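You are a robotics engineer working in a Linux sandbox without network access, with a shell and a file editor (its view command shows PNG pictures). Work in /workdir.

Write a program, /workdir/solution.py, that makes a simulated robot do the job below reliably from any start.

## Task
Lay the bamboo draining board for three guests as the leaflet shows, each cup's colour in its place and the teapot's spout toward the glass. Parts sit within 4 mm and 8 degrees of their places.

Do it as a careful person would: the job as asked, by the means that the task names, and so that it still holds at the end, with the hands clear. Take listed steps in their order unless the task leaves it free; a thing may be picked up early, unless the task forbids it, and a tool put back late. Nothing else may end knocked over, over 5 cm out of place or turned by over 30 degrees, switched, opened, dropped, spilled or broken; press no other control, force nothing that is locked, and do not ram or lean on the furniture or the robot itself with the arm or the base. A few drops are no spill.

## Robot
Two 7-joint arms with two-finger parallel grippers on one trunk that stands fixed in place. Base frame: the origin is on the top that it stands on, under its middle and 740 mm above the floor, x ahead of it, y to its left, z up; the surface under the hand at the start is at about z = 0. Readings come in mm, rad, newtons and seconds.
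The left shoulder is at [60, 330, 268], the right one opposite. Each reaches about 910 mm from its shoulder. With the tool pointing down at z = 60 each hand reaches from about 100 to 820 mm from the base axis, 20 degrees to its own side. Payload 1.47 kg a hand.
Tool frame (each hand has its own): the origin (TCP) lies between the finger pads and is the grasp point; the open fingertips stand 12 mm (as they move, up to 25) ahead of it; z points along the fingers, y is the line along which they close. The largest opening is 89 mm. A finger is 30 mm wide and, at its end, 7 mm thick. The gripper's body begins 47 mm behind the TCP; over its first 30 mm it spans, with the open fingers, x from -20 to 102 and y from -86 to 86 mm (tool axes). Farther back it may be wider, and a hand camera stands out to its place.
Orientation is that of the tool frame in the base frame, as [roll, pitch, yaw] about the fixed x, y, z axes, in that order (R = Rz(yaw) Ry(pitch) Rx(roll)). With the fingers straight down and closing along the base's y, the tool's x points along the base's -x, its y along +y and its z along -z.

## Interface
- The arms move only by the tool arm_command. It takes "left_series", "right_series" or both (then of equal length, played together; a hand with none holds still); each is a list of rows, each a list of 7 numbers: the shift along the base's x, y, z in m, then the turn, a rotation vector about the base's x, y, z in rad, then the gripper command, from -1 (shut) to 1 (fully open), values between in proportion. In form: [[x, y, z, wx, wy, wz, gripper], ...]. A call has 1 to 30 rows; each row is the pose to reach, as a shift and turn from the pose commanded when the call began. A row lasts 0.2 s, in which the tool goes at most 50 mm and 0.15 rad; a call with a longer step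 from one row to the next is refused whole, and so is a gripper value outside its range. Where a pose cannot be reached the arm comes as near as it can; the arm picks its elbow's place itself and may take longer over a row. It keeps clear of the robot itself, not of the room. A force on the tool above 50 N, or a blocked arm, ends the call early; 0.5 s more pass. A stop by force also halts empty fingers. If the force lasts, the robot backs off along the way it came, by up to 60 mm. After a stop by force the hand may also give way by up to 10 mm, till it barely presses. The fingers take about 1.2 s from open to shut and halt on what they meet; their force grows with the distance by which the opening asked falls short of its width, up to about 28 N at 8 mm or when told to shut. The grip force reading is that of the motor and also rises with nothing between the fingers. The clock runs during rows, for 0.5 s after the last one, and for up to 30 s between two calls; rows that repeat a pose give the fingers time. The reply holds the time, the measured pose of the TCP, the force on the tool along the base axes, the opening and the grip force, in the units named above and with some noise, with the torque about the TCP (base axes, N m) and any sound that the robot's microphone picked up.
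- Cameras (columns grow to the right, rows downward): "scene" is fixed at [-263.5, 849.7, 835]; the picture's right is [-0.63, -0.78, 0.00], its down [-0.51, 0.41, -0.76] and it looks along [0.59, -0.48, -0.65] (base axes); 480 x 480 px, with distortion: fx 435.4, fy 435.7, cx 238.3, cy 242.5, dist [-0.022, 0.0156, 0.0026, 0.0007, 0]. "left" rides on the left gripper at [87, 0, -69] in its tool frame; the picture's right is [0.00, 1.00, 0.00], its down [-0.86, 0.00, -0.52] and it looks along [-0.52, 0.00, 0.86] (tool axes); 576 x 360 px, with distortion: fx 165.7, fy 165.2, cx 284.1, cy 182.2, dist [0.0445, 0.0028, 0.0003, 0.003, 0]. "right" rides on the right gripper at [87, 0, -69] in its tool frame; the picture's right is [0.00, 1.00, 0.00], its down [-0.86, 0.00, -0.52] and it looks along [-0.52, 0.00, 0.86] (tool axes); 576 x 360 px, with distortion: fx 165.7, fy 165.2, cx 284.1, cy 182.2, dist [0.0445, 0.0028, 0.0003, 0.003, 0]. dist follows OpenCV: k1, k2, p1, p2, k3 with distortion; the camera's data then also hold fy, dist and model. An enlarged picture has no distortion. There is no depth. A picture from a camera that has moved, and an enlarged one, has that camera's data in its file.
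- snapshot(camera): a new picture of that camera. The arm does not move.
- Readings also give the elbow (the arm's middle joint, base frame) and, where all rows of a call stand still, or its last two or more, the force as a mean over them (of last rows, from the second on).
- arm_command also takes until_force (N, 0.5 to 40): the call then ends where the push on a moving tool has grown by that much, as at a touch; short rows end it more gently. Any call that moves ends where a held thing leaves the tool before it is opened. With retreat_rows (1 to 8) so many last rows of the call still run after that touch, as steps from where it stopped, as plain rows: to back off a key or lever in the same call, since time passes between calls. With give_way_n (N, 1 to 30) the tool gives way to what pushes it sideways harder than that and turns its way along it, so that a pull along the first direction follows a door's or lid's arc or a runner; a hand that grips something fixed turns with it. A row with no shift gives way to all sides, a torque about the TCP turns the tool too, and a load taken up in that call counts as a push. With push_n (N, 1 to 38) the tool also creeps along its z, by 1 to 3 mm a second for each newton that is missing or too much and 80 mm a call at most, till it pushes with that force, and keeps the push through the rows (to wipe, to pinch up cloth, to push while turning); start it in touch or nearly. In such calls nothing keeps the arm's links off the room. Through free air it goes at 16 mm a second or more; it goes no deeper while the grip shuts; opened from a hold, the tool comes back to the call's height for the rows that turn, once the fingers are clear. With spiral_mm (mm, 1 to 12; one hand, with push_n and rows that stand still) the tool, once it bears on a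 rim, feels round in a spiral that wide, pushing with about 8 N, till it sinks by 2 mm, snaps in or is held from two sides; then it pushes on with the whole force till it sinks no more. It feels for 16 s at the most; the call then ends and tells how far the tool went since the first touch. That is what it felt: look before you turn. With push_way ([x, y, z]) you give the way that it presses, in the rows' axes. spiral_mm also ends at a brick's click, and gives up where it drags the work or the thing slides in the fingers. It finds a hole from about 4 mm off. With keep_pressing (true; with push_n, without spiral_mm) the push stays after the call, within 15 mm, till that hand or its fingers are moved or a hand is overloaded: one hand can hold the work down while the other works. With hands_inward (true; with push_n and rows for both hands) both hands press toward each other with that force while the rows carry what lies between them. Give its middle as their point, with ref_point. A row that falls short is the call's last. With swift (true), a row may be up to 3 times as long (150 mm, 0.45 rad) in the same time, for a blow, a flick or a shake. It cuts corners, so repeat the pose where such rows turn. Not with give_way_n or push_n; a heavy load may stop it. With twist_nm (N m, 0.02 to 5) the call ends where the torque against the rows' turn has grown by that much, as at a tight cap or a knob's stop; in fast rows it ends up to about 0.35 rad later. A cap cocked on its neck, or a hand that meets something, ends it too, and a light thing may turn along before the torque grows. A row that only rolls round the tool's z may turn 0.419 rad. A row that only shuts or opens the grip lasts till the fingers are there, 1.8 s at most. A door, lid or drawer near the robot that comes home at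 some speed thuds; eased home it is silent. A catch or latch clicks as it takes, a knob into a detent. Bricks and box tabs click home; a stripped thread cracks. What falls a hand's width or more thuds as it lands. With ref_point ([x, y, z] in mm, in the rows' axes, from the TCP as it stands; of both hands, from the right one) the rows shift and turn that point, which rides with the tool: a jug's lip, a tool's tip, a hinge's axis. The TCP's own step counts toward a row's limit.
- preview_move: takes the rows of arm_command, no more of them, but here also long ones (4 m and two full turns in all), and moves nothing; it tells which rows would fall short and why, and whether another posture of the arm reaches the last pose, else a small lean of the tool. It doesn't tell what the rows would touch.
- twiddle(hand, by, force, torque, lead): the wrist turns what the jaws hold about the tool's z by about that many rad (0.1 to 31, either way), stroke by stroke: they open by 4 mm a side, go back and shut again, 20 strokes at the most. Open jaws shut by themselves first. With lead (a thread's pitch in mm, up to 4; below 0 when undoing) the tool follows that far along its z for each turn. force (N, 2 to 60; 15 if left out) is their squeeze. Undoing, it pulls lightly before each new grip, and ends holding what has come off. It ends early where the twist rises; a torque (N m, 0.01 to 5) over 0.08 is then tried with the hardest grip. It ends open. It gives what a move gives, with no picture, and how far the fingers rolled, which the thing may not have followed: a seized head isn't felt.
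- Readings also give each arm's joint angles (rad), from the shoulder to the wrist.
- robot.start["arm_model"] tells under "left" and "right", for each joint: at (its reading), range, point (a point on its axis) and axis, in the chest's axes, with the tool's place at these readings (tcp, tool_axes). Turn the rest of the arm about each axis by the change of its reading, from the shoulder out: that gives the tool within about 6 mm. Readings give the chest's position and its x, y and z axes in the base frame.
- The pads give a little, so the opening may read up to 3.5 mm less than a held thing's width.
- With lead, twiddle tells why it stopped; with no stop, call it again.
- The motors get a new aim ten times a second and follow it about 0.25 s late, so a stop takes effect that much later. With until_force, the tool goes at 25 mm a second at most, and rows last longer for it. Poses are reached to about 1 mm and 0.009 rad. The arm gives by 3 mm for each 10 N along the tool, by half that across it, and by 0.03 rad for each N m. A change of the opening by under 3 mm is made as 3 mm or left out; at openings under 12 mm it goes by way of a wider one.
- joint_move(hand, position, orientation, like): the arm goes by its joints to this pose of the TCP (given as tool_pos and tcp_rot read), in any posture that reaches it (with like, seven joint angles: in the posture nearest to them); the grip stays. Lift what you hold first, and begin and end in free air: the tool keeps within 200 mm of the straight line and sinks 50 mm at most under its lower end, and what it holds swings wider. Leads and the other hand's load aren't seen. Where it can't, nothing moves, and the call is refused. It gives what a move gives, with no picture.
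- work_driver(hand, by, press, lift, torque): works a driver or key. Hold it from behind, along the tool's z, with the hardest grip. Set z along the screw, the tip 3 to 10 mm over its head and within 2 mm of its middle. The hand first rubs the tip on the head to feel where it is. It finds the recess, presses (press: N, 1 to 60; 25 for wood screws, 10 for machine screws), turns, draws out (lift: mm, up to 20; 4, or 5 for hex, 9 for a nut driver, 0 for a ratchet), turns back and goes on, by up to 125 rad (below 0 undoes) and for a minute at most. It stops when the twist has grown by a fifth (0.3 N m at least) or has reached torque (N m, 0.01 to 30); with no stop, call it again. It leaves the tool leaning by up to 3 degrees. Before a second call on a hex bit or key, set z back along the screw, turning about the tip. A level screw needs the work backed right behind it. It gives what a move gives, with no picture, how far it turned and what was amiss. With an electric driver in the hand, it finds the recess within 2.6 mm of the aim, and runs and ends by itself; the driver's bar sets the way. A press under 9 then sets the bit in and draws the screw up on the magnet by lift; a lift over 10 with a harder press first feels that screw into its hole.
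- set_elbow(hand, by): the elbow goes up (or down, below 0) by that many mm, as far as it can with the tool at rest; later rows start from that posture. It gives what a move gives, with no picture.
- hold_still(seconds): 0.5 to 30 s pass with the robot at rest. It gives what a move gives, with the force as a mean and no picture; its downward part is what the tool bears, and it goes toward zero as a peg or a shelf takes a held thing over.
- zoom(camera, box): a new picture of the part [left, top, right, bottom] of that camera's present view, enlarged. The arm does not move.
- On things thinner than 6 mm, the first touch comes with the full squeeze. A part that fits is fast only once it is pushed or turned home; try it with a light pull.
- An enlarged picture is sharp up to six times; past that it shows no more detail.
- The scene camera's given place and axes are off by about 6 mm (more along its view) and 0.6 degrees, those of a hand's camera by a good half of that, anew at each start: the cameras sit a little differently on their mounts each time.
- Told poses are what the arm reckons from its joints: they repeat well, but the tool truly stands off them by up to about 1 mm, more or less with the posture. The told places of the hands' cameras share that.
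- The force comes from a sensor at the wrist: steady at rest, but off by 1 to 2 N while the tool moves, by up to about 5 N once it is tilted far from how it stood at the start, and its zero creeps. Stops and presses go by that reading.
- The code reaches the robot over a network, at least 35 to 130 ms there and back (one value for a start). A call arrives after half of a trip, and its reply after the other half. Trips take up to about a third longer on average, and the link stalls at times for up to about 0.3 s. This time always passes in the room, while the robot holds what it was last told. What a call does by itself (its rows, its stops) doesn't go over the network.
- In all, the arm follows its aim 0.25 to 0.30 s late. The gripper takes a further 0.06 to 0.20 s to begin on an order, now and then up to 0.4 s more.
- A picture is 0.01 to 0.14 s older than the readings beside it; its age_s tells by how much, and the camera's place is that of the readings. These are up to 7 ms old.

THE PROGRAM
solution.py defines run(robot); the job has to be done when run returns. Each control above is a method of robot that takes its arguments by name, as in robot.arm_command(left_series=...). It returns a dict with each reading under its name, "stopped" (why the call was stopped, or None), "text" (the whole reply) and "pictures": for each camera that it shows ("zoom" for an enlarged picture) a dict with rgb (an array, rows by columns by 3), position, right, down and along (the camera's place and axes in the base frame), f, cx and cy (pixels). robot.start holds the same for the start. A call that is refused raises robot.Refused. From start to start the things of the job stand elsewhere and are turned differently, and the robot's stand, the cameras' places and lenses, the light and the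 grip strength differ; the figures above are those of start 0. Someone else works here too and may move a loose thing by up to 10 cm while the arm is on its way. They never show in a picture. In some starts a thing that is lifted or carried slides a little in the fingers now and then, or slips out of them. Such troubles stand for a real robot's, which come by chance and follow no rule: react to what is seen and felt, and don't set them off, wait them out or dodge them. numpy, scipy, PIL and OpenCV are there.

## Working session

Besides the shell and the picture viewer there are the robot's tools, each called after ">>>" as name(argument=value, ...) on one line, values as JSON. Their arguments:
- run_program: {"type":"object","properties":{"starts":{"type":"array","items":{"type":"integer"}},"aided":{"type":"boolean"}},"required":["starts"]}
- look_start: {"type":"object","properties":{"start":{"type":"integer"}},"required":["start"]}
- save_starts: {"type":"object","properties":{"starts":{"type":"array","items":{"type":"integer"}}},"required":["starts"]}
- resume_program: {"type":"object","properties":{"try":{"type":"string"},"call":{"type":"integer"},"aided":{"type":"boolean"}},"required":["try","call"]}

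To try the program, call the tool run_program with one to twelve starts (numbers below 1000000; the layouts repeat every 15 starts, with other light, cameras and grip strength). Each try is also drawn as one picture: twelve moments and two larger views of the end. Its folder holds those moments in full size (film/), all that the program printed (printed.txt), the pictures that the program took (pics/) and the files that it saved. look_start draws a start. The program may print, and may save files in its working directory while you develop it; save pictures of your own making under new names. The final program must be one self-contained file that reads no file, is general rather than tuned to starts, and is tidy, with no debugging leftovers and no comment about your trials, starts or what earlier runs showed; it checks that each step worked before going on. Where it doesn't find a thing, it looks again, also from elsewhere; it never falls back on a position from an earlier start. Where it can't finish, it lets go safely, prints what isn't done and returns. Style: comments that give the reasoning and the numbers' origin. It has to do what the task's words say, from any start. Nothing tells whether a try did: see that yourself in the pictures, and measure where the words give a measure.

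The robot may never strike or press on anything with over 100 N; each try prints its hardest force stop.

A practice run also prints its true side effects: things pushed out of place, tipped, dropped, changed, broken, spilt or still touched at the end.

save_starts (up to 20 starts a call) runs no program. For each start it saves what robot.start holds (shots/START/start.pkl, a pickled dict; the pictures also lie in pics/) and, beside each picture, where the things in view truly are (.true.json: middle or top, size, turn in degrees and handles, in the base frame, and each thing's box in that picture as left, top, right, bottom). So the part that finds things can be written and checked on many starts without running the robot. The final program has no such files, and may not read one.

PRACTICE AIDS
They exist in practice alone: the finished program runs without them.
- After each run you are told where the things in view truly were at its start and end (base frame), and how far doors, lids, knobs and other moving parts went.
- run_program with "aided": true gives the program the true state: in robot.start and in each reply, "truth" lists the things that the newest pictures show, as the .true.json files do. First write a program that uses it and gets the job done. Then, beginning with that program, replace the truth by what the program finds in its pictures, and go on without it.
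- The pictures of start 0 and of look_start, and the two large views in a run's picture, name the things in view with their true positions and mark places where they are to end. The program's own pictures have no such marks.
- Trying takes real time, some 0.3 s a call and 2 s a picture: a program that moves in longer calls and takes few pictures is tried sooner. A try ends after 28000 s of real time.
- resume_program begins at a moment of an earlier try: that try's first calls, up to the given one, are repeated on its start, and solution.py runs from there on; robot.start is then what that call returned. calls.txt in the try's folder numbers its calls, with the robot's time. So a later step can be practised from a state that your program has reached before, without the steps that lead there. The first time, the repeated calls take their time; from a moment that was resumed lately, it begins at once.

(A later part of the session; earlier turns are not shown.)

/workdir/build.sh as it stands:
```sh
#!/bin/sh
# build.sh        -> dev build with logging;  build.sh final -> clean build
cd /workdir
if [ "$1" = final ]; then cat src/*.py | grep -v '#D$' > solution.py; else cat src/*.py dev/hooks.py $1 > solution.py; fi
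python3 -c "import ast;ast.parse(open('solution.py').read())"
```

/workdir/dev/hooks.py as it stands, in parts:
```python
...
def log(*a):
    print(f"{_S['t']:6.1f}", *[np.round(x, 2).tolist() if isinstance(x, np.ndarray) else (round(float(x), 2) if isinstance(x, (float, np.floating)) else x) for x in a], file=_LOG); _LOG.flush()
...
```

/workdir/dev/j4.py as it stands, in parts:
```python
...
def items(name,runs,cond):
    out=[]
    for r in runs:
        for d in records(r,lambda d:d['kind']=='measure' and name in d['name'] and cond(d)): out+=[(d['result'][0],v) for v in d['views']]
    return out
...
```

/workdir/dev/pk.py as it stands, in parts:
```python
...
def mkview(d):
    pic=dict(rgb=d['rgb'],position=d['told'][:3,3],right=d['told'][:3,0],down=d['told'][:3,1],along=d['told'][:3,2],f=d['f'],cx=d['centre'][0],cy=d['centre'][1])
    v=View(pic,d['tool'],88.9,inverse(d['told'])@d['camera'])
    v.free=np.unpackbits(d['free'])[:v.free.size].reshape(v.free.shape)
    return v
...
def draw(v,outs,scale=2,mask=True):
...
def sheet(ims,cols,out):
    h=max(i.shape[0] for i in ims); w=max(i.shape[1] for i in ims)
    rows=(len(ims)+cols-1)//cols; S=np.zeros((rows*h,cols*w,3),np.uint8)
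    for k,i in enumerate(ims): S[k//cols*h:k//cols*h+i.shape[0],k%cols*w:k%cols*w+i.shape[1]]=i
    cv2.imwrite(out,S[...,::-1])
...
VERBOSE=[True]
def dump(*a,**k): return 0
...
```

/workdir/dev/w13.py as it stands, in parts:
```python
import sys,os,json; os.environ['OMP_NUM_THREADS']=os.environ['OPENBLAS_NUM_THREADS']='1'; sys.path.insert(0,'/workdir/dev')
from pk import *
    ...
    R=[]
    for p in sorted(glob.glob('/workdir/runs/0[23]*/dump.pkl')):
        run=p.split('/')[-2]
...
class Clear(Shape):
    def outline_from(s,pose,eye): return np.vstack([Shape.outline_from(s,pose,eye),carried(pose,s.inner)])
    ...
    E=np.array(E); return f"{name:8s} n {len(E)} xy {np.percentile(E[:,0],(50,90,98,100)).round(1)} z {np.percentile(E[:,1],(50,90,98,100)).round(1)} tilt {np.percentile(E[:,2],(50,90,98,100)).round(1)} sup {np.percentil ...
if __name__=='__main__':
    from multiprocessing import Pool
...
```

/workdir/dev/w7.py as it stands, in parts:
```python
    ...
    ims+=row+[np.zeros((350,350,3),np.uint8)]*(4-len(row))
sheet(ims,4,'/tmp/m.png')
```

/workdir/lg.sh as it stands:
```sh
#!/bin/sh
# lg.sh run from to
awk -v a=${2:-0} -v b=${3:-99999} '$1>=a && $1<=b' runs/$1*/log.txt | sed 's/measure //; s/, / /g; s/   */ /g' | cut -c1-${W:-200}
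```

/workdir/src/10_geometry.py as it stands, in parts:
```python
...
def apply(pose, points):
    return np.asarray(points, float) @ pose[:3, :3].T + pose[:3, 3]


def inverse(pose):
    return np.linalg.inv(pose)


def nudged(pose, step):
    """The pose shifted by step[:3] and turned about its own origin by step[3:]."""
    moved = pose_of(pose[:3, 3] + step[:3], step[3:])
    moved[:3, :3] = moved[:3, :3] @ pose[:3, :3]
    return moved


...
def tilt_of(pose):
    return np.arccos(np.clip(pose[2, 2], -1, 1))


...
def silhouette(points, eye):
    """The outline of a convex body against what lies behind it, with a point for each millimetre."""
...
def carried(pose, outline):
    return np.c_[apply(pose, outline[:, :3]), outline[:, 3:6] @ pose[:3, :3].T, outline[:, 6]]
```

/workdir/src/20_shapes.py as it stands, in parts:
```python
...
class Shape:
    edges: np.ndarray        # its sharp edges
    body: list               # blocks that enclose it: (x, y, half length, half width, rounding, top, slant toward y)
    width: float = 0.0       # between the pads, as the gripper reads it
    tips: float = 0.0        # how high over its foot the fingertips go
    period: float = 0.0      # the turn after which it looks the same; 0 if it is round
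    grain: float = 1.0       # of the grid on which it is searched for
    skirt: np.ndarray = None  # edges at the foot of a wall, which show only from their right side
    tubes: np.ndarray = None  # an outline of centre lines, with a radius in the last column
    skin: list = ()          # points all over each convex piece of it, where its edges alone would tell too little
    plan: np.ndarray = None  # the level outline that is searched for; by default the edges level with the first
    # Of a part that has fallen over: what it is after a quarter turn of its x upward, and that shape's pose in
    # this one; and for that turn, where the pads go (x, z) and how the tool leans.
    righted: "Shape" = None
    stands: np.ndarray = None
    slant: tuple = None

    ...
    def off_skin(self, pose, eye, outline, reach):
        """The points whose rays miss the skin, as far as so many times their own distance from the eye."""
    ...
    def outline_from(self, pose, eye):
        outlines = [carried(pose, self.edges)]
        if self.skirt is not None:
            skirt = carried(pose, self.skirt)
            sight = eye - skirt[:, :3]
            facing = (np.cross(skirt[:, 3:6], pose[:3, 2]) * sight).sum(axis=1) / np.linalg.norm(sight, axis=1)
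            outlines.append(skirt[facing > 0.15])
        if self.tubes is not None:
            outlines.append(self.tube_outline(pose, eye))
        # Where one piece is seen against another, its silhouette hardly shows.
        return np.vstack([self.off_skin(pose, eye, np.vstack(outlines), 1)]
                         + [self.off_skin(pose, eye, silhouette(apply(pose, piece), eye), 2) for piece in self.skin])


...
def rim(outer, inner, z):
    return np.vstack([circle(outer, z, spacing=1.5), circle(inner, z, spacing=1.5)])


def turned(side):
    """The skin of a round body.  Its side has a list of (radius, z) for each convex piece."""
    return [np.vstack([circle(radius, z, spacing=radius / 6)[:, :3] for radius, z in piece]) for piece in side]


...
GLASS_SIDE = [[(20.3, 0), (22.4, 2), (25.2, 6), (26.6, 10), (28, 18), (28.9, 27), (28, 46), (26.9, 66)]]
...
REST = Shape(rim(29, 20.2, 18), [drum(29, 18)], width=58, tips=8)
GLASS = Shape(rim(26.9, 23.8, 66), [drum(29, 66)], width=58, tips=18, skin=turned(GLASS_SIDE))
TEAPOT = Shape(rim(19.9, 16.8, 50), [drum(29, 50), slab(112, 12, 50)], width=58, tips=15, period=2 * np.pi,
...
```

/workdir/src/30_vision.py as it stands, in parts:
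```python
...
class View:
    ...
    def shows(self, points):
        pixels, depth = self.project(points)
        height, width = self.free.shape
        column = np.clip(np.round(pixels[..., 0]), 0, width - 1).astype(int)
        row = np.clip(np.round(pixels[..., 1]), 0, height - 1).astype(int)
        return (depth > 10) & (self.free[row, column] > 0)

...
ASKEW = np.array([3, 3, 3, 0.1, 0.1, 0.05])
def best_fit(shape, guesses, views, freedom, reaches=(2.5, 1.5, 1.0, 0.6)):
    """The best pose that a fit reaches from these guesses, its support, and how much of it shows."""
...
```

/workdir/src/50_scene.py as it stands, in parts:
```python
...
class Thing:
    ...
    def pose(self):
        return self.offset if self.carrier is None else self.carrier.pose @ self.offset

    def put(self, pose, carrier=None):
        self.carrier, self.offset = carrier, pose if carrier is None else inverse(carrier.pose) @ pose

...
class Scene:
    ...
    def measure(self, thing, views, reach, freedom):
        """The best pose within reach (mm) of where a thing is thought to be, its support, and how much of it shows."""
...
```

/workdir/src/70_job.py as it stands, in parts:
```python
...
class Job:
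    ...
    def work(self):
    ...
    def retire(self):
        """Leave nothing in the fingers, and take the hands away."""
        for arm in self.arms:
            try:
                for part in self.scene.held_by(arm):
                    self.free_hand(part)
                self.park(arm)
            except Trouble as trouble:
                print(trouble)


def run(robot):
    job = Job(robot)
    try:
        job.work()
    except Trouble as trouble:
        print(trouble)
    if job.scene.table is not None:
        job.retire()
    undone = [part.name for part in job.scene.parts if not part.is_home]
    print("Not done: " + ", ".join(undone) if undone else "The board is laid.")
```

```bash
cd /workdir && python3 - <<'EOF'
import sys; sys.path.insert(0,'dev'); from ed import sub
sub('20_shapes.py', [
('''    tubes: np.ndarray = None ''','''    inner: np.ndarray = None  # edges that show through a clear wall, faintly and so only from close by
    tubes: np.ndarray = None '''),
('''        # Where one piece is seen against another, its silhouette hardly shows.
        return np.vstack([self.off_skin(pose, eye, np.vstack(outlines), 1)]
                         + [self.off_skin(pose, eye, silhouette(apply(pose, piece), eye), 2) for piece in self.skin])
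''','''        outlines = [self.off_skin(pose, eye, np.vstack(outlines), 1)]
        # Where one piece is seen against another, its silhouette hardly shows.
        outlines += [self.off_skin(pose, eye, silhouette(apply(pose, piece), eye), 2) for piece in self.skin]
        if self.inner is not None and np.linalg.norm(eye - pose[:3, 3]) < 170:
            outlines.append(carried(pose, self.inner))
        return np.vstack(outlines)
'''),
('''width=58, tips=18, skin=turned(GLASS_SIDE))''','''width=58, tips=18, skin=turned(GLASS_SIDE),
              inner=rim(25.9, 22.9, 7.7))''')])
EOF
cat > dev/w14.py <<'EOF'
# in-hand measures from nudged guesses, all kinds
import sys,os,json,time; os.environ['OMP_NUM_THREADS']=os.environ['OPENBLAS_NUM_THREADS']='1'; sys.path.insert(0,'/workdir/dev')
from pk import *
VERBOSE[0]=False; cv2.setNumThreads(1)
def build():
    B={}
    for p in sorted(glob.glob('/workdir/runs/0[23]*/dump.pkl')):
        f=open(p,'rb'); run=p.split('/')[-2]
        while True:
            try: d=pickle.load(f)
            except Exception: break
            if d['kind']=='measure' and d.get('held') and tilt_of(d['result'][0])<.04 and d['result'][1]>.5 and d['result'][0][2,3]>25:
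                d['run']=run; B.setdefault(d['name'].split()[-1] if 'cup' not in d['name'].split()[-1] else d['name'].split()[-2],[]).append(d)
    rng=np.random.default_rng(0); os.makedirs('/workdir/held',exist_ok=True)
    for k,L in B.items(): pickle.dump([L[i] for i in rng.permutation(len(L))[:50]],open(f'/workdir/held/{k}.pkl','wb'))
class A(Arm):
    def __init__(s): pass
def load(name):
    R=pickle.load(open(f'/workdir/held/{name}.pkl','rb'))
    for d in R:
        for x in d['views']: x['rgb']=cv2.imdecode(x['jpg'],1)
        d['views']=[mkview(x) for x in d['views']]
    return R
def one(name,shape=None,count=36):
    rng=np.random.default_rng(0); E=[]; sc=Scene(); arm=A(); sc.unhidden=lambda t,v:v; t0=time.time(); bad=[]
    for d in load(name)[:count]:
        g=[p for p in sc.parts if p.name==d['name']][0]; arm.pose=d['views'][0].tool; ref=d['result'][0]
        if shape: g.shape=g.kind=shape
        st=arm.pose[:3,:3]@(rng.normal()*1.5,0,rng.normal()*2); guess=nudged(ref,np.r_[st,arm.pose[:3,1]*rng.normal()*.025])
        g.put(guess,arm); p,s,seen=sc.measure(g,d['views'],12,ASKEW)
        E.append((np.hypot(*(p-ref)[:2,3]),abs((p-ref)[2,3]),np.degrees(tilt_of(p)),s))
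        if E[-1][0]>2 or E[-1][2]>4: bad.append(f"{len(E)-1}:{d['result'][1]:.2f}>{s:.2f}")
    E=np.array(E); q=lambda k,P=(50,90,100):np.percentile(E[:,k],P).round(1 if k<3 else 2)
    return f"{name:8s} {time.time()-t0:.0f}s xy {q(0)} z {q(1)} tilt {q(2)} sup {q(3,(0,10,50))} bad {bad}"
if __name__=='__main__':
    if not os.path.exists('/workdir/held'): build()
    from multiprocessing import Pool
    with Pool(2) as P:
        for r in P.imap(one,sys.argv[1:] or [os.path.basename(f)[:-4] for f in sorted(glob.glob('/workdir/held/*'))]): print(r,flush=True)
EOF
rm /tmp/glass.pkl; timeout 575 python3 dev/w14.py
```

```text
aroma    20s xy [0.2 1.2 2.8] z [0.1 0.6 1. ] tilt [0.3 0.7 1.1] sup [0.66 0.77 0.83] bad ['33:0.80>0.83']
coaster  31s xy [0.  0.2 0.7] z [0.  0.  0.1] tilt [0.3 0.6 1. ] sup [0.57 0.68 0.74] bad []
glass    82s xy [0.1 0.5 0.7] z [0.1 0.4 2.5] tilt [0.3 1.1 2.3] sup [0.44 0.56 0.68] bad []
jar      28s xy [0.9 2.1 2.3] z [0.1 0.6 3.4] tilt [0.5 1.2 3. ] sup [0.54 0.56 0.67] bad ['10:0.80>0.71', '16:0.62>0.60', '17:0.59>0.55', '20:0.79>0.73', '21:0.76>0.71']
lid      41s xy [0.1 0.3 0.4] z [0.1 0.4 0.7] tilt [0.4 1.4 2.5] sup [0.62 0.68 0.74] bad []
rest     42s xy [0.  0.1 0.3] z [0.  0.1 0.2] tilt [0.2 0.4 0.6] sup [0.52 0.63 0.74] bad []
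sieve    36s xy [ 0.   0.1 32.3] z [ 0.   0.1 30.5] tilt [ 0.2  0.3 85.7] sup [0.42 0.63 0.78] bad ['3:0.84>0.42', '4:0.88>0.47', '7:0.87>0.66']
tasting  26s xy [ 0.   7.6 29. ] z [ 0.   7.5 21.4] tilt [ 0.2 34.9 81.5] sup [0.44 0.76 0.84] bad ['2:0.85>0.44', '7:0.75>0.73', '9:0.82>0.45', '32:0.87>0.82']
teapot   357s xy [0.  0.1 0.2] z [0.  0.  0.1] tilt [0.2 0.4 0.5] sup [0.57 0.62 0.67] bad []
```

```bash
cd /workdir && cat > /tmp/g.py <<'EOF'
import sys; sys.path.insert(0,'/workdir/dev')
from w14 import *
ims=[]
for name,ks in (('sieve',(3,4,7)),('tasting',(2,7,32))):
    rng=np.random.default_rng(0); sc=Scene(); arm=A(); sc.unhidden=lambda t,v:v
    for k,d in enumerate(load(name)[:36]):
        g=[p for p in sc.parts if p.name==d['name']][0]; arm.pose=d['views'][0].tool; ref=d['result'][0]
        st=arm.pose[:3,:3]@(rng.normal()*1.5,0,rng.normal()*2); a=rng.normal()*.025; guess=nudged(ref,np.r_[st,arm.pose[:3,1]*a])
        if k not in ks: continue
        g.put(guess,arm); p,s,seen=sc.measure(g,d['views'],12,ASKEW); v=d['views'][0]
        l=best_fit(g.shape,[guess],[v],ASKEW)
        print(name,k,'nudge',(st@arm.pose[:3,:3]).round(1),round(a,3),'ref',np.round(d['result'][1:],2),'local',np.round(l[1:],2),'final',round(s,2),round(seen,2),(inverse(arm.pose)@p-inverse(arm.pose)@ref)[:3,3].round(1),np.degrees(tilt_of(p)).round())
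        ims.append(cv2.resize(draw(v,[g.shape.outline_from(p,v.eye)],1),None,fx=.8,fy=.8))
sheet(ims,3,'/tmp/m.png')
EOF
python3 /tmp/g.py
```

```text
sieve 3 nudge [-1.9  0.  -1.2] 0.001 ref [0.84 0.55] local [-0.04  0.81] final 0.42 0.67 [ 19.7  -0.1 -22.9] 58.0
sieve 4 nudge [-3.5 -0.  -0.4] -0.031 ref [0.88 0.61] local [-0.03  0.8 ] final 0.47 0.72 [ 17.9  -0.3 -30.7] 62.0
sieve 7 nudge [ 2.  -0.  -1.3] 0.009 ref [0.87 0.55] local [-0.02  0.79] final 0.66 0.52 [-24.    0.4 -20.4] 86.0
tasting 2 nudge [2.  0.  1.9] -0.018 ref [0.85 0.65] local [0.03 0.67] final 0.44 0.55 [-36.   -0.4  -1. ] 80.0
tasting 7 nudge [ 2.  -0.  -1.3] 0.009 ref [0.75 0.49] local [-0.01  0.39] final 0.73 0.51 [-23.7  -0.   -6.8] 81.0
tasting 32 nudge [ 0.2 -0.  -1.2] -0.034 ref [0.87 0.49] local [0.   0.52] final 0.82 0.51 [-23.1   0.   -7.1] 81.0
```

View /tmp/m.png

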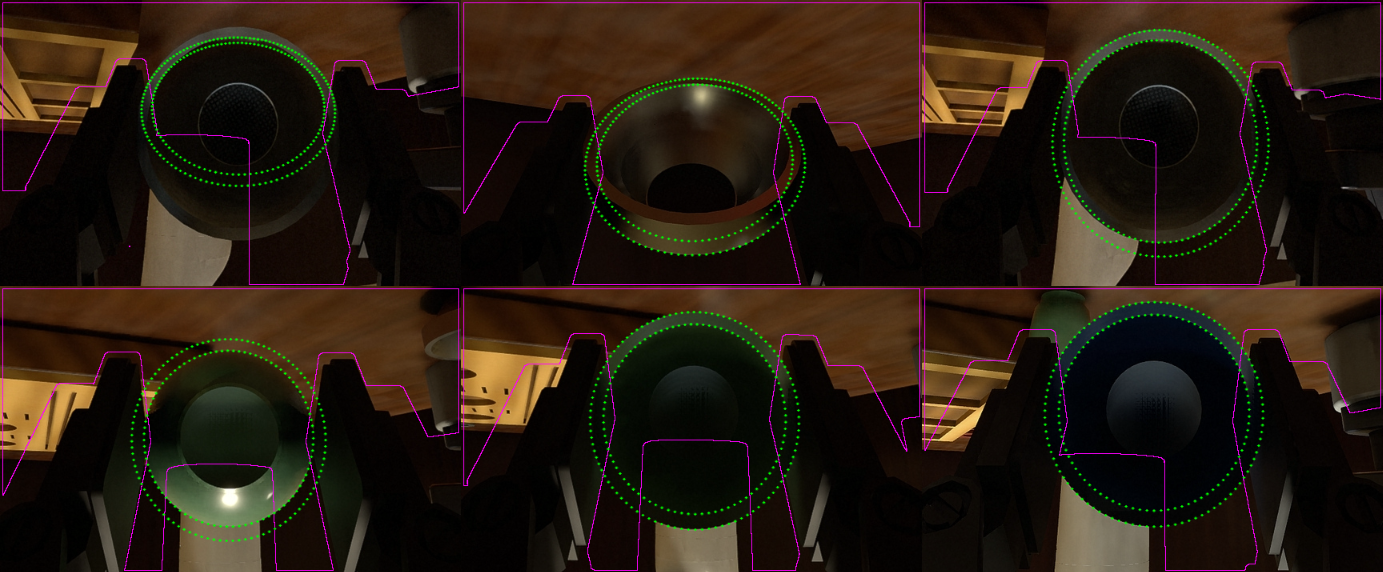

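```bash
cd /workdir && python3 - <<'EOF'
import sys; sys.path.insert(0,'dev'); from ed import sub
sub('70_job.py', [
('''        """Leave nothing in the fingers, and take the hands away."""
        for arm in self.arms:
''','''        """Leave nothing in the fingers, and take the hands away; without the board there is no map to move by."""
        for arm in self.arms if self.scene.table is not None else []:
'''),
('''    try:
        job.work()
    except Trouble as trouble:
        print(trouble)
    if job.scene.table is not None:
        job.retire()
''','''    for stage in (job.work, job.retire):
        try:
            stage()
        except Exception as fault:  # even after an unforeseen one, the hands must let go and the outcome be told
            print(fault)
            import traceback; log("FAULT", traceback.format_exc())  #D
''')])
EOF
./build.sh
```

```text
(no output)
```

>>> run_program(starts=[236,237,238,239,240,244,246,250])

```text
start 236: the program ran to its end; ended at 732 s after 693 calls; force stops 0; side effects: none; picture: runs/037_start236/film.png
truly, at the start (base frame, mm): bamboo draining board middle [306.0, 141.0, 18.0], turned -93.0 degrees; oblong coaster middle [211.0, 410.0, 9.0], turned -98.0 degrees; green aroma cup middle [117.0, 17.0, 25.0], turned -176.0 degrees; green tasting cup middle [494.0, 74.0, 16.0], turned 106.0 degrees; oblong coaster middle [347.0, 420.0, 9.0], turned 91.0 degrees; white aroma cup middle [142.0, -171.0, 25.0], turned -18.0 degrees; white tasting cup middle [542.0, -286.0, 16.0], turned 33.0 degrees; oblong coaster middle [512.0, 538.0, 9.0], turned 109.0 degrees; blue aroma cup middle [298.0, -145.0, 25.0], turned 179.0 degrees; blue tasting cup middle [621.0, -174.0, 16.0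], turned 9.0 degrees; stone pot rest middle [384.0, 524.0, 9.0], turned 14.0 degrees; small clay teapot middle [421.0, 693.0, 25.0], turned 146.0 degrees; small clay lid middle [465.0, 357.0, 15.0], turned -90.0 degrees; glass sharing cup middle [394.0, -183.0, 33.0], turned 58.0 degrees; steel leaf sieve middle [375.0, -316.0, 13.0], turned -139.0 degrees; black leaf jar middle [510.0, -104.0, 37.0], turned 81.0 degrees
truly, at the end (base frame, mm): bamboo draining board middle [306.0, 141.0, 18.0], turned -93.0 degrees; oblong coaster middle [235.0, 32.0, 38.0], turned 87.0 degrees; green aroma cup middle [248.0, 284.0, 66.0], turned 149.0 degrees; green tasting cup middle [246.0, 231.0, 57.0], turned 147.0 degrees; oblong coaster middle [247.0, 257.0, 38.0], turned -93.0 degrees; white aroma cup middle [242.0, 170.0, 66.0], turned -6.0 degrees; white tasting cup middle [239.0, 119.0, 57.0], turned 105.0 degrees; oblong coaster middle [241.0, 144.0, 38.0], turned -93.0 degrees; blue aroma cup middle [237.0, 58.0, 66.0], turned 176.0 degrees; blue tasting cup middle [233.0, 6.0, 57.0], turned 64.0 degrees; stone pot rest middle [354.0, 138.0, 38.0], turned -47.0 degrees; small clay teapot middle [355.0, 139.0, 67.0], turned -92.0 degrees; small clay lid middle [354.0, 138.0, 100.0], turned -116.0 degrees; glass sharing cup middle [348.0, 20.0, 62.0], turned 69.0 degrees; steel leaf sieve middle [348.0, 21.0, 92.0], turned -81.0 degrees; black leaf jar middle [360.0, 256.0, 66.0], turned 108.0 degrees
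The board is laid.

start 237: the program ran to its end; ended at 761 s after 709 calls; force stops 0; side effects: none; picture: runs/037_start237/film.png
truly, at the start (base frame, mm): bamboo draining board middle [380.0, 271.0, 18.0], turned -95.0 degrees; oblong coaster middle [477.0, 529.0, 9.0], turned 90.0 degrees; green aroma cup middle [165.0, 235.0, 25.0], turned 27.0 degrees; green tasting cup middle [141.0, -36.0, 16.0], turned 102.0 degrees; oblong coaster middle [370.0, 587.0, 9.0], turned 89.0 degrees; white aroma cup middle [413.0, 1.0, 25.0], turned -26.0 degrees; white tasting cup middle [521.0, -51.0, 16.0], turned -107.0 degrees; oblong coaster middle [277.0, 757.0, 9.0], turned 15.0 degrees; blue aroma cup middle [228.0, -160.0, 25.0], turned 105.0 degrees; blue tasting cup middle [284.0, -66.0, 16.0], turned 73.0 degrees; stone pot rest middle [287.0, 631.0, 9.0], turned 54.0 degrees; small clay teapot middle [77.0, 540.0, 25.0], turned 63.0 degrees; small clay lid middle [600.0, 586.0, 15.0], turned 37.0 degrees; glass sharing cup middle [436.0, -97.0, 33.0], turned -167.0 degrees; steel leaf sieve middle [418.0, -235.0, 13.0], turned -119.0 degrees; black leaf jar middle [197.0, 69.0, 37.0], turned 164.0 degrees
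truly, at the end (base frame, mm): bamboo draining board middle [380.0, 271.0, 18.0], turned -95.0 degrees; oblong coaster middle [304.0, 164.0, 38.0], turned -95.0 degrees; green aroma cup middle [327.0, 417.0, 66.0], turned 98.0 degrees; green tasting cup middle [322.0, 364.0, 57.0], turned -158.0 degrees; oblong coaster middle [314.0, 277.0, 38.0], turned -95.0 degrees; white aroma cup middle [316.0, 303.0, 66.0], turned 13.0 degrees; white tasting cup middle [311.0, 251.0, 57.0], turned -67.0 degrees; oblong coaster middle [323.0, 391.0, 38.0], turned 85.0 degrees; blue aroma cup middle [307.0, 190.0, 66.0], turned 145.0 degrees; blue tasting cup middle [302.0, 138.0, 57.0], turned 98.0 degrees; stone pot rest middle [428.0, 267.0, 38.0], turned 19.0 degrees; small clay teapot middle [428.0, 269.0, 67.0], turned -95.0 degrees; small clay lid middle [428.0, 269.0, 100.0], turned 3.0 degrees; glass sharing cup middle [418.0, 149.0, 62.0], turned -142.0 degrees; steel leaf sieve middle [418.0, 150.0, 92.0], turned -79.0 degrees; black leaf jar middle [437.0, 384.0, 66.0], turned -127.0 degrees
The board is laid.

start 238: the program ran to its end; ended at 865 s after 727 calls; force stops 0; side effects: none; picture: runs/037_start238/film.png
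truly, at the start (base frame, mm): bamboo draining board middle [294.0, 96.0, 18.0], turned -83.0 degrees; oblong coaster middle [186.0, 392.0, 9.0], turned -41.0 degrees; green aroma cup middle [495.0, -50.0, 25.0], turned 140.0 degrees; green tasting cup middle [300.0, -470.0, 16.0], turned 31.0 degrees; oblong coaster middle [483.0, 161.0, 9.0], turned -97.0 degrees; white aroma cup middle [318.0, -258.0, 25.0], turned 8.0 degrees; white tasting cup middle [443.0, -168.0, 16.0], turned -112.0 degrees; oblong coaster middle [522.0, 343.0, 9.0], turned 108.0 degrees; blue aroma cup middle [236.0, -200.0, 25.0], turned -38.0 degrees; blue tasting cup middle [603.0, -211.0, 16.0], turned 51.0 degrees; stone pot rest middle [333.0, 399.0, 9.0], turned -165.0 degrees; small clay teapot middle [364.0, 515.0, 25.0], turned -112.0 degrees; small clay lid middle [480.0, 522.0, 15.0], turned 19.0 degrees; glass sharing cup middle [274.0, -367.0, 33.0], turned -139.0 degrees; steel leaf sieve middle [511.0, -342.0, 13.0], turned 142.0 degrees; leaflet middle [640.0, 59.0, 133.0], turned -89.0 degrees
truly, at the end (base frame, mm): bamboo draining board middle [294.0, 96.0, 18.0], turned -83.0 degrees; oblong coaster middle [241.0, -23.0, 38.0], turned -83.0 degrees; green aroma cup middle [214.0, 228.0, 66.0], turned 161.0 degrees; green tasting cup middle [219.0, 176.0, 57.0], turned 146.0 degrees; oblong coaster middle [216.0, 201.0, 38.0], turned 97.0 degrees; white aroma cup middle [225.0, 114.0, 66.0], turned 59.0 degrees; white tasting cup middle [230.0, 61.0, 57.0], turned -135.0 degrees; oblong coaster middle [229.0, 88.0, 38.0], turned -83.0 degrees; blue aroma cup middle [238.0, 3.0, 66.0], turned -32.0 degrees; blue tasting cup middle [244.0, -49.0, 57.0], turned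 -152.0 degrees; stone pot rest middle [342.0, 102.0, 38.0], turned 127.0 degrees; small clay teapot middle [341.0, 103.0, 67.0], turned -84.0 degrees; small clay lid middle [342.0, 101.0, 100.0], turned -50.0 degrees; glass sharing cup middle [355.0, -16.0, 62.0], turned -73.0 degrees; steel leaf sieve middle [355.0, -17.0, 92.0], turned -167.0 degrees; black leaf jar middle [326.0, 219.0, 66.0], turned -172.0 degrees
The board is laid.

start 239: the program ran to its end; ended at 902 s after 794 calls; force stops 0; side effects: none; picture: runs/037_start239/film.png
truly, at the start (base frame, mm): bamboo draining board middle [320.0, 160.0, 18.0], turned -90.0 degrees; oblong coaster middle [103.0, 132.0, 9.0], turned -121.0 degrees; green aroma cup middle [401.0, -217.0, 25.0], turned -175.0 degrees; green tasting cup middle [576.0, -292.0, 16.0], turned 120.0 degrees; white aroma cup middle [489.0, 72.0, 25.0], turned -9.0 degrees; white tasting cup middle [520.0, -112.0, 16.0], turned 90.0 degrees; oblong coaster middle [412.0, 599.0, 9.0], turned 75.0 degrees; blue aroma cup middle [361.0, -88.0, 25.0], turned -83.0 degrees; blue tasting cup middle [487.0, -322.0, 16.0], turned -78.0 degrees; stone pot rest middle [403.0, 412.0, 9.0], turned 48.0 degrees; small clay lid middle [517.0, 453.0, 15.0], turned 3.0 degrees; glass sharing cup middle [176.0, -285.0, 33.0], turned 103.0 degrees; black leaf jar middle [439.0, -101.0, 37.0], turned -108.0 degrees; leaflet middle [644.0, 160.0, 133.0], turned -90.0 degrees
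truly, at the end (base frame, mm): bamboo draining board middle [320.0, 160.0, 18.0], turned -90.0 degrees; oblong coaster middle [254.0, 274.0, 38.0], turned -90.0 degrees; green aroma cup middle [252.0, 299.0, 66.0], turned 156.0 degrees; green tasting cup middle [254.0, 247.0, 57.0], turned 61.0 degrees; oblong coaster middle [254.0, 48.0, 38.0], turned 90.0 degrees; white aroma cup middle [255.0, 187.0, 66.0], turned 21.0 degrees; white tasting cup middle [256.0, 135.0, 57.0], turned 151.0 degrees; oblong coaster middle [255.0, 161.0, 38.0], turned -90.0 degrees; blue aroma cup middle [254.0, 74.0, 66.0], turned -69.0 degrees; blue tasting cup middle [255.0, 23.0, 57.0], turned -17.0 degrees; stone pot rest middle [368.0, 159.0, 38.0], turned 3.0 degrees; small clay teapot middle [367.0, 160.0, 67.0], turned -90.0 degrees; small clay lid middle [368.0, 158.0, 100.0], turned -42.0 degrees; glass sharing cup middle [368.0, 42.0, 62.0], turned 133.0 degrees; steel leaf sieve middle [368.0, 42.0, 92.0], turned 96.0 degrees; black leaf jar middle [368.0, 278.0, 66.0], turned -77.0 degrees
the green cups' coaster is in its place after all
The board is laid.

start 240: the program ran to its end; ended at 803 s after 696 calls; force stops 0; side effects: none; picture: runs/037_start240/film.png
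truly, at the start (base frame, mm): bamboo draining board middle [291.0, 266.0, 18.0], turned -81.0 degrees; oblong coaster middle [264.0, 531.0, 9.0], turned 92.0 degrees; green aroma cup middle [479.0, 147.0, 25.0], turned 91.0 degrees; green tasting cup middle [451.0, 22.0, 16.0], turned -96.0 degrees; oblong coaster middle [349.0, 535.0, 9.0], turned -91.0 degrees; white aroma cup middle [308.0, -218.0, 25.0], turned 62.0 degrees; white tasting cup middle [526.0, -183.0, 16.0], turned 118.0 degrees; oblong coaster middle [456.0, 538.0, 9.0], turned -142.0 degrees; blue aroma cup middle [373.0, -5.0, 25.0], turned -133.0 degrees; blue tasting cup middle [554.0, -80.0, 16.0], turned -118.0 degrees; stone pot rest middle [326.0, 665.0, 9.0], turned 91.0 degrees; small clay teapot middle [429.0, 771.0, 25.0], turned -140.0 degrees; small clay lid middle [559.0, 573.0, 15.0], turned -71.0 degrees; glass sharing cup middle [398.0, -118.0, 33.0], turned 122.0 degrees; steel leaf sieve middle [129.0, -67.0, 13.0], turned -58.0 degrees; black leaf jar middle [535.0, 39.0, 37.0], turned -3.0 degrees
truly, at the end (base frame, mm): bamboo draining board middle [291.0, 266.0, 18.0], turned -81.0 degrees; oblong coaster middle [226.0, 257.0, 38.0], turned -81.0 degrees; green aroma cup middle [205.0, 393.0, 66.0], turned 160.0 degrees; green tasting cup middle [213.0, 341.0, 57.0], turned -102.0 degrees; oblong coaster middle [243.0, 145.0, 38.0], turned 99.0 degrees; white aroma cup middle [222.0, 282.0, 66.0], turned 86.0 degrees; white tasting cup middle [230.0, 231.0, 57.0], turned 37.0 degrees; oblong coaster middle [209.0, 367.0, 38.0], turned -81.0 degrees; blue aroma cup middle [239.0, 171.0, 66.0], turned -109.0 degrees; blue tasting cup middle [247.0, 119.0, 57.0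], turned -64.0 degrees; stone pot rest middle [339.0, 274.0, 38.0], turned 40.0 degrees; small clay teapot middle [339.0, 275.0, 67.0], turned -81.0 degrees; small clay lid middle [340.0, 274.0, 100.0], turned -167.0 degrees; glass sharing cup middle [357.0, 157.0, 62.0], turned 146.0 degrees; steel leaf sieve middle [357.0, 157.0, 92.0], turned -21.0 degrees; black leaf jar middle [320.0, 390.0, 66.0], turned 21.0 degrees
The board is laid.

start 244: the program ran to its end; ended at 773 s after 731 calls; force stops 0; side effects: none; picture: runs/037_start244/film.png
truly, at the start (base frame, mm): bamboo draining board middle [320.0, -90.0, 18.0], turned -90.0 degrees; oblong coaster middle [112.0, 142.0, 9.0], turned -130.0 degrees; green aroma cup middle [485.0, -256.0, 25.0], turned -134.0 degrees; green tasting cup middle [238.0, -346.0, 16.0], turned -160.0 degrees; oblong coaster middle [434.0, 194.0, 9.0], turned -114.0 degrees; white aroma cup middle [493.0, -190.0, 25.0], turned -146.0 degrees; white tasting cup middle [251.0, -553.0, 16.0], turned -7.0 degrees; oblong coaster middle [196.0, 287.0, 9.0], turned 96.0 degrees; blue aroma cup middle [493.0, -333.0, 25.0], turned -152.0 degrees; blue tasting cup middle [366.0, -411.0, 16.0], turned -163.0 degrees; stone pot rest middle [113.0, -25.0, 9.0], turned -5.0 degrees; small clay teapot middle [576.0, 241.0, 25.0], turned 68.0 degrees; small clay lid middle [374.0, 334.0, 15.0], turned -125.0 degrees; glass sharing cup middle [156.0, -432.0, 33.0], turned 90.0 degrees; steel leaf sieve middle [384.0, -559.0, 13.0], turned 57.0 degrees; black leaf jar middle [508.0, -479.0, 37.0], turned 14.0 degrees
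truly, at the end (base frame, mm): bamboo draining board middle [320.0, -90.0, 18.0], turned -90.0 degrees; oblong coaster middle [254.0, -89.0, 38.0], turned -90.0 degrees; green aroma cup middle [254.0, 51.0, 66.0], turned -119.0 degrees; green tasting cup middle [254.0, -2.0, 57.0], turned -85.0 degrees; oblong coaster middle [254.0, 24.0, 38.0], turned -90.0 degrees; white aroma cup middle [254.0, -64.0, 66.0], turned -146.0 degrees; white tasting cup middle [254.0, -115.0, 57.0], turned 114.0 degrees; oblong coaster middle [255.0, -202.0, 38.0], turned 90.0 degrees; blue aroma cup middle [255.0, -176.0, 66.0], turned -108.0 degrees; blue tasting cup middle [254.0, -228.0, 57.0], turned -73.0 degrees; stone pot rest middle [368.0, -90.0, 38.0], turned -35.0 degrees; small clay teapot middle [368.0, -89.0, 67.0], turned -89.0 degrees; small clay lid middle [368.0, -90.0, 100.0], turned 176.0 degrees; glass sharing cup middle [368.0, -208.0, 62.0], turned 147.0 degrees; steel leaf sieve middle [367.0, -209.0, 92.0], turned 102.0 degrees; black leaf jar middle [368.0, 28.0, 66.0], turned 73.0 degrees
the glass is not where it was
The board is laid.

start 246: the program ran to its end; ended at 1003 s after 890 calls; force stops 0; side effects: none; picture: runs/037_start246/film.png
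truly, at the start (base frame, mm): bamboo draining board middle [288.0, 43.0, 18.0], turned -90.0 degrees; oblong coaster middle [265.0, 322.0, 9.0], turned 49.0 degrees; green aroma cup middle [493.0, -251.0, 25.0], turned -164.0 degrees; green tasting cup middle [455.0, -128.0, 16.0], turned 113.0 degrees; oblong coaster middle [473.0, 221.0, 9.0], turned 67.0 degrees; white aroma cup middle [682.0, -194.0, 25.0], turned 83.0 degrees; white tasting cup middle [294.0, -195.0, 16.0], turned -144.0 degrees; oblong coaster middle [365.0, 434.0, 9.0], turned -82.0 degrees; blue aroma cup middle [231.0, -319.0, 25.0], turned -164.0 degrees; blue tasting cup middle [465.0, -387.0, 16.0], turned -102.0 degrees; small clay teapot middle [662.0, 440.0, 25.0], turned -129.0 degrees; small clay lid middle [547.0, 338.0, 15.0], turned 111.0 degrees; glass sharing cup middle [207.0, -434.0, 33.0], turned 1.0 degrees; steel leaf sieve middle [131.0, -200.0, 13.0], turned 62.0 degrees; black leaf jar middle [484.0, 6.0, 37.0], turned 84.0 degrees; leaflet middle [644.0, 60.0, 133.0], turned -90.0 degrees
truly, at the end (base frame, mm): bamboo draining board middle [288.0, 43.0, 18.0], turned -90.0 degrees; oblong coaster middle [222.0, -69.0, 38.0], turned -90.0 degrees; green aroma cup middle [223.0, 183.0, 66.0], turned -99.0 degrees; green tasting cup middle [222.0, 132.0, 57.0], turned 158.0 degrees; oblong coaster middle [223.0, 157.0, 38.0], turned 90.0 degrees; white aroma cup middle [224.0, 70.0, 66.0], turned -138.0 degrees; white tasting cup middle [224.0, 18.0, 57.0], turned -158.0 degrees; oblong coaster middle [223.0, 44.0, 38.0], turned -90.0 degrees; blue aroma cup middle [223.0, -43.0, 66.0], turned -105.0 degrees; blue tasting cup middle [222.0, -96.0, 57.0], turned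 -12.0 degrees; stone pot rest middle [336.0, 43.0, 38.0], turned -77.0 degrees; small clay teapot middle [336.0, 44.0, 67.0], turned -91.0 degrees; small clay lid middle [336.0, 43.0, 100.0], turned 65.0 degrees; glass sharing cup middle [336.0, -75.0, 62.0], turned 76.0 degrees; steel leaf sieve middle [335.0, -77.0, 92.0], turned 47.0 degrees; black leaf jar middle [336.0, 160.0, 66.0], turned 98.0 degrees
the white cups' coaster has slipped
the blue cups' coaster has slipped
The board is laid.

start 250: the program ran to its end; ended at 882 s after 806 calls; force stops 0; side effects: none; picture: runs/037_start250/film.png
truly, at the start (base frame, mm): bamboo draining board middle [320.0, 10.0, 18.0], turned -90.0 degrees; oblong coaster middle [167.0, 297.0, 9.0], turned 104.0 degrees; green aroma cup middle [105.0, -80.0, 25.0], turned -114.0 degrees; green tasting cup middle [168.0, -247.0, 16.0], turned -80.0 degrees; oblong coaster middle [344.0, 250.0, 9.0], turned 178.0 degrees; white aroma cup middle [377.0, -230.0, 25.0], turned 111.0 degrees; white tasting cup middle [434.0, -298.0, 16.0], turned -171.0 degrees; oblong coaster middle [500.0, 299.0, 9.0], turned 31.0 degrees; blue aroma cup middle [486.0, -217.0, 25.0], turned 154.0 degrees; blue tasting cup middle [251.0, -306.0, 16.0], turned -128.0 degrees; stone pot rest middle [339.0, 334.0, 9.0], turned -92.0 degrees; small clay teapot middle [519.0, 430.0, 25.0], turned -78.0 degrees; small clay lid middle [354.0, 445.0, 15.0], turned 60.0 degrees; glass sharing cup middle [224.0, -397.0, 33.0], turned -18.0 degrees; steel leaf sieve middle [373.0, -453.0, 13.0], turned 8.0 degrees; black leaf jar middle [355.0, -347.0, 37.0], turned 72.0 degrees
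truly, at the end (base frame, mm): bamboo draining board middle [320.0, 10.0, 18.0], turned -90.0 degrees; oblong coaster middle [254.0, -104.0, 38.0], turned 90.0 degrees; green aroma cup middle [256.0, 148.0, 66.0], turned -69.0 degrees; green tasting cup middle [255.0, 97.0, 57.0], turned -31.0 degrees; oblong coaster middle [255.0, 9.0, 38.0], turned 90.0 degrees; white aroma cup middle [255.0, 35.0, 66.0], turned 156.0 degrees; white tasting cup middle [255.0, -17.0, 57.0], turned -95.0 degrees; oblong coaster middle [255.0, 123.0, 38.0], turned -90.0 degrees; blue aroma cup middle [253.0, -78.0, 66.0], turned -176.0 degrees; blue tasting cup middle [253.0, -131.0, 57.0], turned -113.0 degrees; stone pot rest middle [368.0, 10.0, 38.0], turned 175.0 degrees; small clay teapot middle [369.0, 11.0, 67.0], turned -90.0 degrees; small clay lid middle [368.0, 10.0, 100.0], turned 0.0 degrees; glass sharing cup middle [368.0, -108.0, 62.0], turned 43.0 degrees; steel leaf sieve middle [367.0, -109.0, 92.0], turned 75.0 degrees; black leaf jar middle [368.0, 128.0, 66.0], turned 131.0 degrees
the sieve is not where it was
the blue cups' coaster has slipped
The board is laid.
```

```bash
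cd /workdir && cp -r src bak/src_037; ./build.sh final; cp solution.py bak/final_037.py; for r in runs/037_*; do f=$r/log.txt; echo "$r: misses $(grep ' down ' $f | awk '{gsub(/[][,]/,""); if ($5>3) print}' | wc -l) spirals $(grep -c spiral $f) stops $(grep -c STOPPED $f) refused $(grep -c REFUSED $f) faults $(grep -c FAULT $f) glass $(grep -E 'measure [0-9]+ glass' $f | sed -E 's/.*sup ([0-9.]+) seen.*/\1/' | tr '\n' ' ')"; done; grep -n "after all" runs/037_start239/log.txt; awk '/green cups. coaster plan/{p=1} /after all/{exit} p' runs/037_start239/log.txt | grep -v travel | tail -32 | cut -c1-150 | sed 's/  */ /g'
```

```text
runs/037_start236: misses 0 spirals 0 stops 0 refused 0 faults 0 glass 0.93 0.96 0.91 0.88 0.87 0.66 0.74 0.81 0.64 0.75 0.75 
runs/037_start237: misses 0 spirals 0 stops 0 refused 0 faults 0 glass 0.84 0.85 0.82 0.83 0.76 0.63 0.71 0.83 0.8 0.85 0.71 
runs/037_start238: misses 0 spirals 0 stops 0 refused 0 faults 0 glass 0.86 0.9 0.77 0.77 0.69 0.54 0.69 0.81 0.65 0.69 0.69 
runs/037_start239: misses 3 spirals 1 stops 1 refused 0 faults 0 glass 0.54 0.77 0.73 0.78 0.56 0.59 0.55 0.78 0.79 0.84 0.72 
runs/037_start240: misses 0 spirals 0 stops 0 refused 0 faults 0 glass 0.88 0.89 0.88 0.85 0.82 0.65 0.74 0.82 0.8 0.82 0.72 
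runs/037_start244: misses 0 spirals 0 stops 0 refused 0 faults 0 glass 0.86 0.1 0.87 0.92 0.86 0.91 0.87 0.7 0.76 0.81 0.74 0.8 0.73 
runs/037_start246: misses 1 spirals 0 stops 2 refused 0 faults 0 glass 0.94 0.93 0.88 0.89 0.86 0.66 0.76 0.82 0.81 0.86 0.75 0.76 0.75 
runs/037_start250: misses 0 spirals 0 stops 1 refused 0 faults 0 glass 0.9 0.88 0.84 0.86 0.84 0.67 0.68 0.8 0.79 0.81 0.73 0.71 
265: 562.8 TROUBLE (move) the green cups' coaster is in its place after all
266: 562.8 TROUBLE the green cups' coaster is in its place after all
 509.7 face 0.67 1.0
 509.7 left [-1.35, 0.33, 2.84] home False
 509.7 green cups' coaster plan 2.29 right [622.98, 1.25, 63.29, 0.32, -0.19] None
 528.1 measure 100 board moved [0.13, 0.16, 0.0] tilt 0.0 yaw -0.05 sup 0.88 seen 0.34 
 528.1 measure 101 green cups' coaster moved [0.02, -1.02, -0.31] tilt 1.15 yaw 0.09 sup 0.89 seen 1.0 
 528.1 face 0.83 1.0
 531.4 measure 102 green cups' coaster moved [-0.16, 0.14, 0.65] tilt 1.7 yaw -0.1 sup 0.85 seen 1.0 
 531.4 face 0.87 1.0
 533.0 measure 103 green cups' coaster moved [-0.01, -0.15, -0.49] tilt 1.54 yaw 0.13 sup 0.82 seen 1.0 
 533.0 face 0.85 1.0
 534.4 gripped 52.0 offset [6.72, 0.2, 34.66]
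 534.4 measure 104 green cups' coaster moved [0.38, -0.06, -0.01] tilt 1.52 yaw 0.15 sup 0.87 seen 0.84 
 534.4 hold 52.0 [6.66, 0.58, 34.66]
 535.8 measure 105 green cups' coaster moved [-0.38, -0.11, -0.08] tilt 1.39 yaw 0.0 sup 0.82 seen 0.84 
 535.8 hold 52.0 [6.54, 0.2, 34.72]
 538.6 measure 106 green cups' coaster moved [-0.32, -0.34, -0.62] tilt 0.84 yaw -0.19 sup 0.84 seen 0.84 
 538.6 hold 52.0 [6.1, -0.13, 35.26]
 538.6 measure 107 board moved [0.46, -0.08, 2.29] tilt 0.0 yaw -0.09 sup 0.97 seen 0.16 
 538.6 measure 108 board moved [0.04, 0.14, 0.0] tilt 0.0 yaw -0.01 sup 0.86 seen 0.23 
 542.0 measure 109 green cups' coaster moved [0.48, 0.29, 0.88] tilt 1.24 yaw 0.2 sup 0.81 seen 0.84 
 542.0 hold 52.0 [6.55, 0.36, 34.46]
 542.0 measure 110 board moved [0.71, -0.37, 2.18] tilt 0.0 yaw -0.03 sup 0.98 seen 0.13 
 543.2 over [-0.12, 0.19, 7.45] tool err [-0.01, 0.05, -0.58]
 545.0 down [-0.58, 0.45, 2.71] True
 547.3 measure 111 board moved [0.7, 0.09, 2.44] tilt 0.0 yaw -0.01 sup 0.98 seen 0.15 
 547.3 measure 112 green cups' coaster moved [-0.07, 0.59, 0.46] tilt 1.72 yaw 0.2 sup 0.84 seen 1.0 
 547.3 face 0.86 1.0
 547.3 left [-1.17, 0.39, 3.17] home False
 547.3 green cups' coaster plan 1.33 right [612.75, 1.25, 61.05, 0.33, -0.03] None
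 562.8 measure 113 board moved [-0.03, 0.42, -0.0] tilt 0.0 yaw -0.01 sup 0.9 seen 0.43 
 562.8 measure 114 green cups' coaster moved [-0.22, -0.01, -1.18] tilt 1.08 yaw -0.02 sup 0.85 seen 1.0 
 562.8 face 0.84 1.0
```

```bash
cd /workdir && W=150 ./lg.sh 037_start239 455 510 | sed 's/  */ /g' | grep -v travel; echo ...;  W=150 ./lg.sh 037_start239 562 640 | sed 's/  */ /g' | grep -E "coaster|board|down|left \[" | head -24; grep -E "inspect.*coaster|measure.*board" runs/037_start239/log.txt | tail -4 | cut -c1-120; grep mount runs/037_start239/log.txt
```

```text
 456.2 down [0.2 0.44 0.59] True
 458.7 84 board moved [-0.28 -0.2 -0.1] tilt 0.0 yaw -0.0 sup 0.95 seen 0.43 
 458.7 85 lid moved [0.37 -0.22 -0.11] tilt 0.19 yaw 0.0 sup 0.64 seen 1.0 
 458.7 left [0.42 0.81 -0.0] home True
 458.7 green cups' coaster plan 0.39 right [453.81 1.48 30.54 -0.44 0.0] None
 475.7 86 green cups' coaster moved [-1.49 -0.1 -0.0] tilt 0.0 yaw -0.09 sup 0.77 seen 1.0 
 475.7 face 0.78 1.0
 479.0 87 green cups' coaster moved [-0.25 -0.17 0.57] tilt 0.0 yaw -0.13 sup 0.61 seen 1.0 
 479.0 face 0.53 1.0
 480.7 88 green cups' coaster moved [-0.01 0.17 -0.04] tilt 0.0 yaw 0.05 sup 0.6 seen 1.0 
 480.7 face 0.53 1.0
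 483.0 gripped 52.0 offset [12.07 -0.49 31.1]
 483.0 89 green cups' coaster moved [0.74 0.2 -0.25] tilt 0.68 yaw 0.54 sup 0.69 seen 0.82 
 483.0 hold 52.0 [12.61 0.04 31.35]
 485.0 90 green cups' coaster moved [-0.02 -0.3 -0.07] tilt 0.69 yaw 0.05 sup 0.71 seen 0.82 
 485.0 hold 52.0 [12.34 0.17 31.42]
 493.4 91 green cups' coaster moved [0.24 -0.01 0.3] tilt 0.11 yaw 0.1 sup 0.71 seen 0.81 
 493.4 hold 52.0 [12.33 0.42 31.12]
 493.4 92 board moved [1.41 1.95 -1.33] tilt 0.0 yaw 0.53 sup 0.86 seen 0.34 
 493.4 93 board moved [0.02 0.0 -0.0] tilt 0.0 yaw 0.0 sup 0.87 seen 0.33 
 498.1 94 green cups' coaster moved [-0.43 0.52 0.35] tilt 0.49 yaw 0.01 sup 0.66 seen 0.81 
 498.1 hold 52.0 [12.85 -0.01 30.76]
 498.1 95 board moved [-0.27 -0.38 0.86] tilt 0.0 yaw -0.01 sup 0.88 seen 0.21 
 500.4 over [-0.34 -0.51 7.89] tool err [-0.5 0.43 -0.07]
 502.2 down [-0.22 -0.14 3.5] True
 503.1 96 green cups' coaster moved [0.12 -0.01 -0.3] tilt 0.53 yaw 0.03 sup 0.65 seen 0.81 
 503.1 hold 52.0 [12.84 0.11 31.06]
 503.1 97 board moved [-0.4 -0.25 0.64] tilt 0.0 yaw -0.03 sup 0.87 seen 0.2 
 505.3 over [-0.11 -0.15 7.67] tool err [-0.3 0.22 -0.29]
 507.2 down [-0.26 -0.01 2.47] True
 509.7 98 board moved [0.12 -0.06 0.81] tilt 0.0 yaw 0.01 sup 0.9 seen 0.3 
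 509.7 99 green cups' coaster moved [0.33 1.09 0.37] tilt 1.35 yaw 0.0 sup 0.7 seen 1.0 
 509.7 face 0.67 1.0
 509.7 left [-1.35 0.33 2.84] home False
 509.7 green cups' coaster plan 2.29 right [622.98 1.25 63.29 0.32 -0.19] None
...
 562.8 113 board moved [-0.03 0.42 -0.0] tilt 0.0 yaw -0.01 sup 0.9 seen 0.43 
 562.8 114 green cups' coaster moved [-0.22 -0.01 -1.18] tilt 1.08 yaw -0.02 sup 0.85 seen 1.0 
 562.8 TROUBLE (move) the green cups' coaster is in its place after all
 562.8 TROUBLE the green cups' coaster is in its place after all
 562.8 white cups' coaster plan 0.06 left [442.19 0.65 30.54 0.65 -0.0] None
 570.8 travel left [[330.0 0.9 450.0 0.0 0.0] [442.19 0.65 99.54 0.65 -0.0]]
 577.0 115 white cups' coaster moved [-0.4 0.39 -0.0] tilt 0.0 yaw 0.07 sup 0.75 seen 1.0 
 580.2 116 white cups' coaster moved [-0.12 -0.07 0.03] tilt 0.0 yaw 0.03 sup 0.61 seen 1.0 
 582.0 117 white cups' coaster moved [0.26 0.2 -0.11] tilt 0.0 yaw -0.06 sup 0.63 seen 1.0 
 583.7 118 white cups' coaster moved [1.48 0.3 0.57] tilt 0.76 yaw 0.25 sup 0.68 seen 0.81 
 586.2 119 white cups' coaster moved [0.33 -0.04 0.1] tilt 0.49 yaw -0.01 sup 0.66 seen 0.81 
 586.2 travel left [[441.97 0.65 170.57 0.65 -0.0] [259.87 -0.71 170.57 -0.86 0.01]]
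 594.5 120 white cups' coaster moved [2.49 -1.18 -0.93] tilt 0.35 yaw -0.21 sup 0.7 seen 0.81 
 594.5 121 board moved [-1.45 -1.46 0.98] tilt 0.0 yaw -0.46 sup 0.96 seen 0.15 
 594.5 122 board moved [-1.52 -1.46 0.0] tilt 0.0 yaw -0.6 sup 0.95 seen 0.15 
 599.2 123 white cups' coaster moved [0.24 0.24 0.21] tilt 0.3 yaw 0.12 sup 0.64 seen 0.81 
 599.2 124 board moved [-1.02 -1.21 1.42] tilt 0.0 yaw -0.57 sup 0.93 seen 0.15 
 602.9 down [-0.24 -0.07 1.07] True
 605.2 125 board moved [-0.94 -1.21 1.58] tilt 0.0 yaw -0.54 sup 0.95 seen 0.13 
 605.2 126 white cups' coaster moved [-0.09 -0.33 0.24] tilt 0.54 yaw -0.08 sup 0.71 seen 1.0 
 605.2 left [0.09 -0.17 0.0] home True
 605.2 blue cups' coaster plan 3.6 left [176.18 0.87 35.02 1.21 0.52] None
 605.2 travel left [[256.93 -0.71 114.3 -0.85 0.0] [176.18 0.87 114.3 1.21 0.52]]
 614.4 127 blue cups' coaster moved [-0.02 -0.46 0.0] tilt 0.0 yaw 0.11 sup 0.8 seen 1.0 
 874.5    measure 229 board moved [-1.65, -1.99, 0.93] tilt 0.0 yaw -0.43 sup 0.96 seen 1.43 
 892.2   inspect green cups' coaster [-0.33, -0.33, 0.0] True
 892.2   inspect white cups' coaster [-0.78, 1.73, -0.0] True
 892.2   inspect blue cups' coaster [-1.53, 0.15, 0.0] True
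  56.5 mount [-1.27, -1.5, 0.73] [-3.54, 1.89, 4.38] [321.25, 159.0, 0.0] -89.99 0.93
 104.3 mount [1.18, 3.06, -4.22] [10.18, 0.68, -5.34] [322.98, 160.29, 0.0] -89.58 0.95
```

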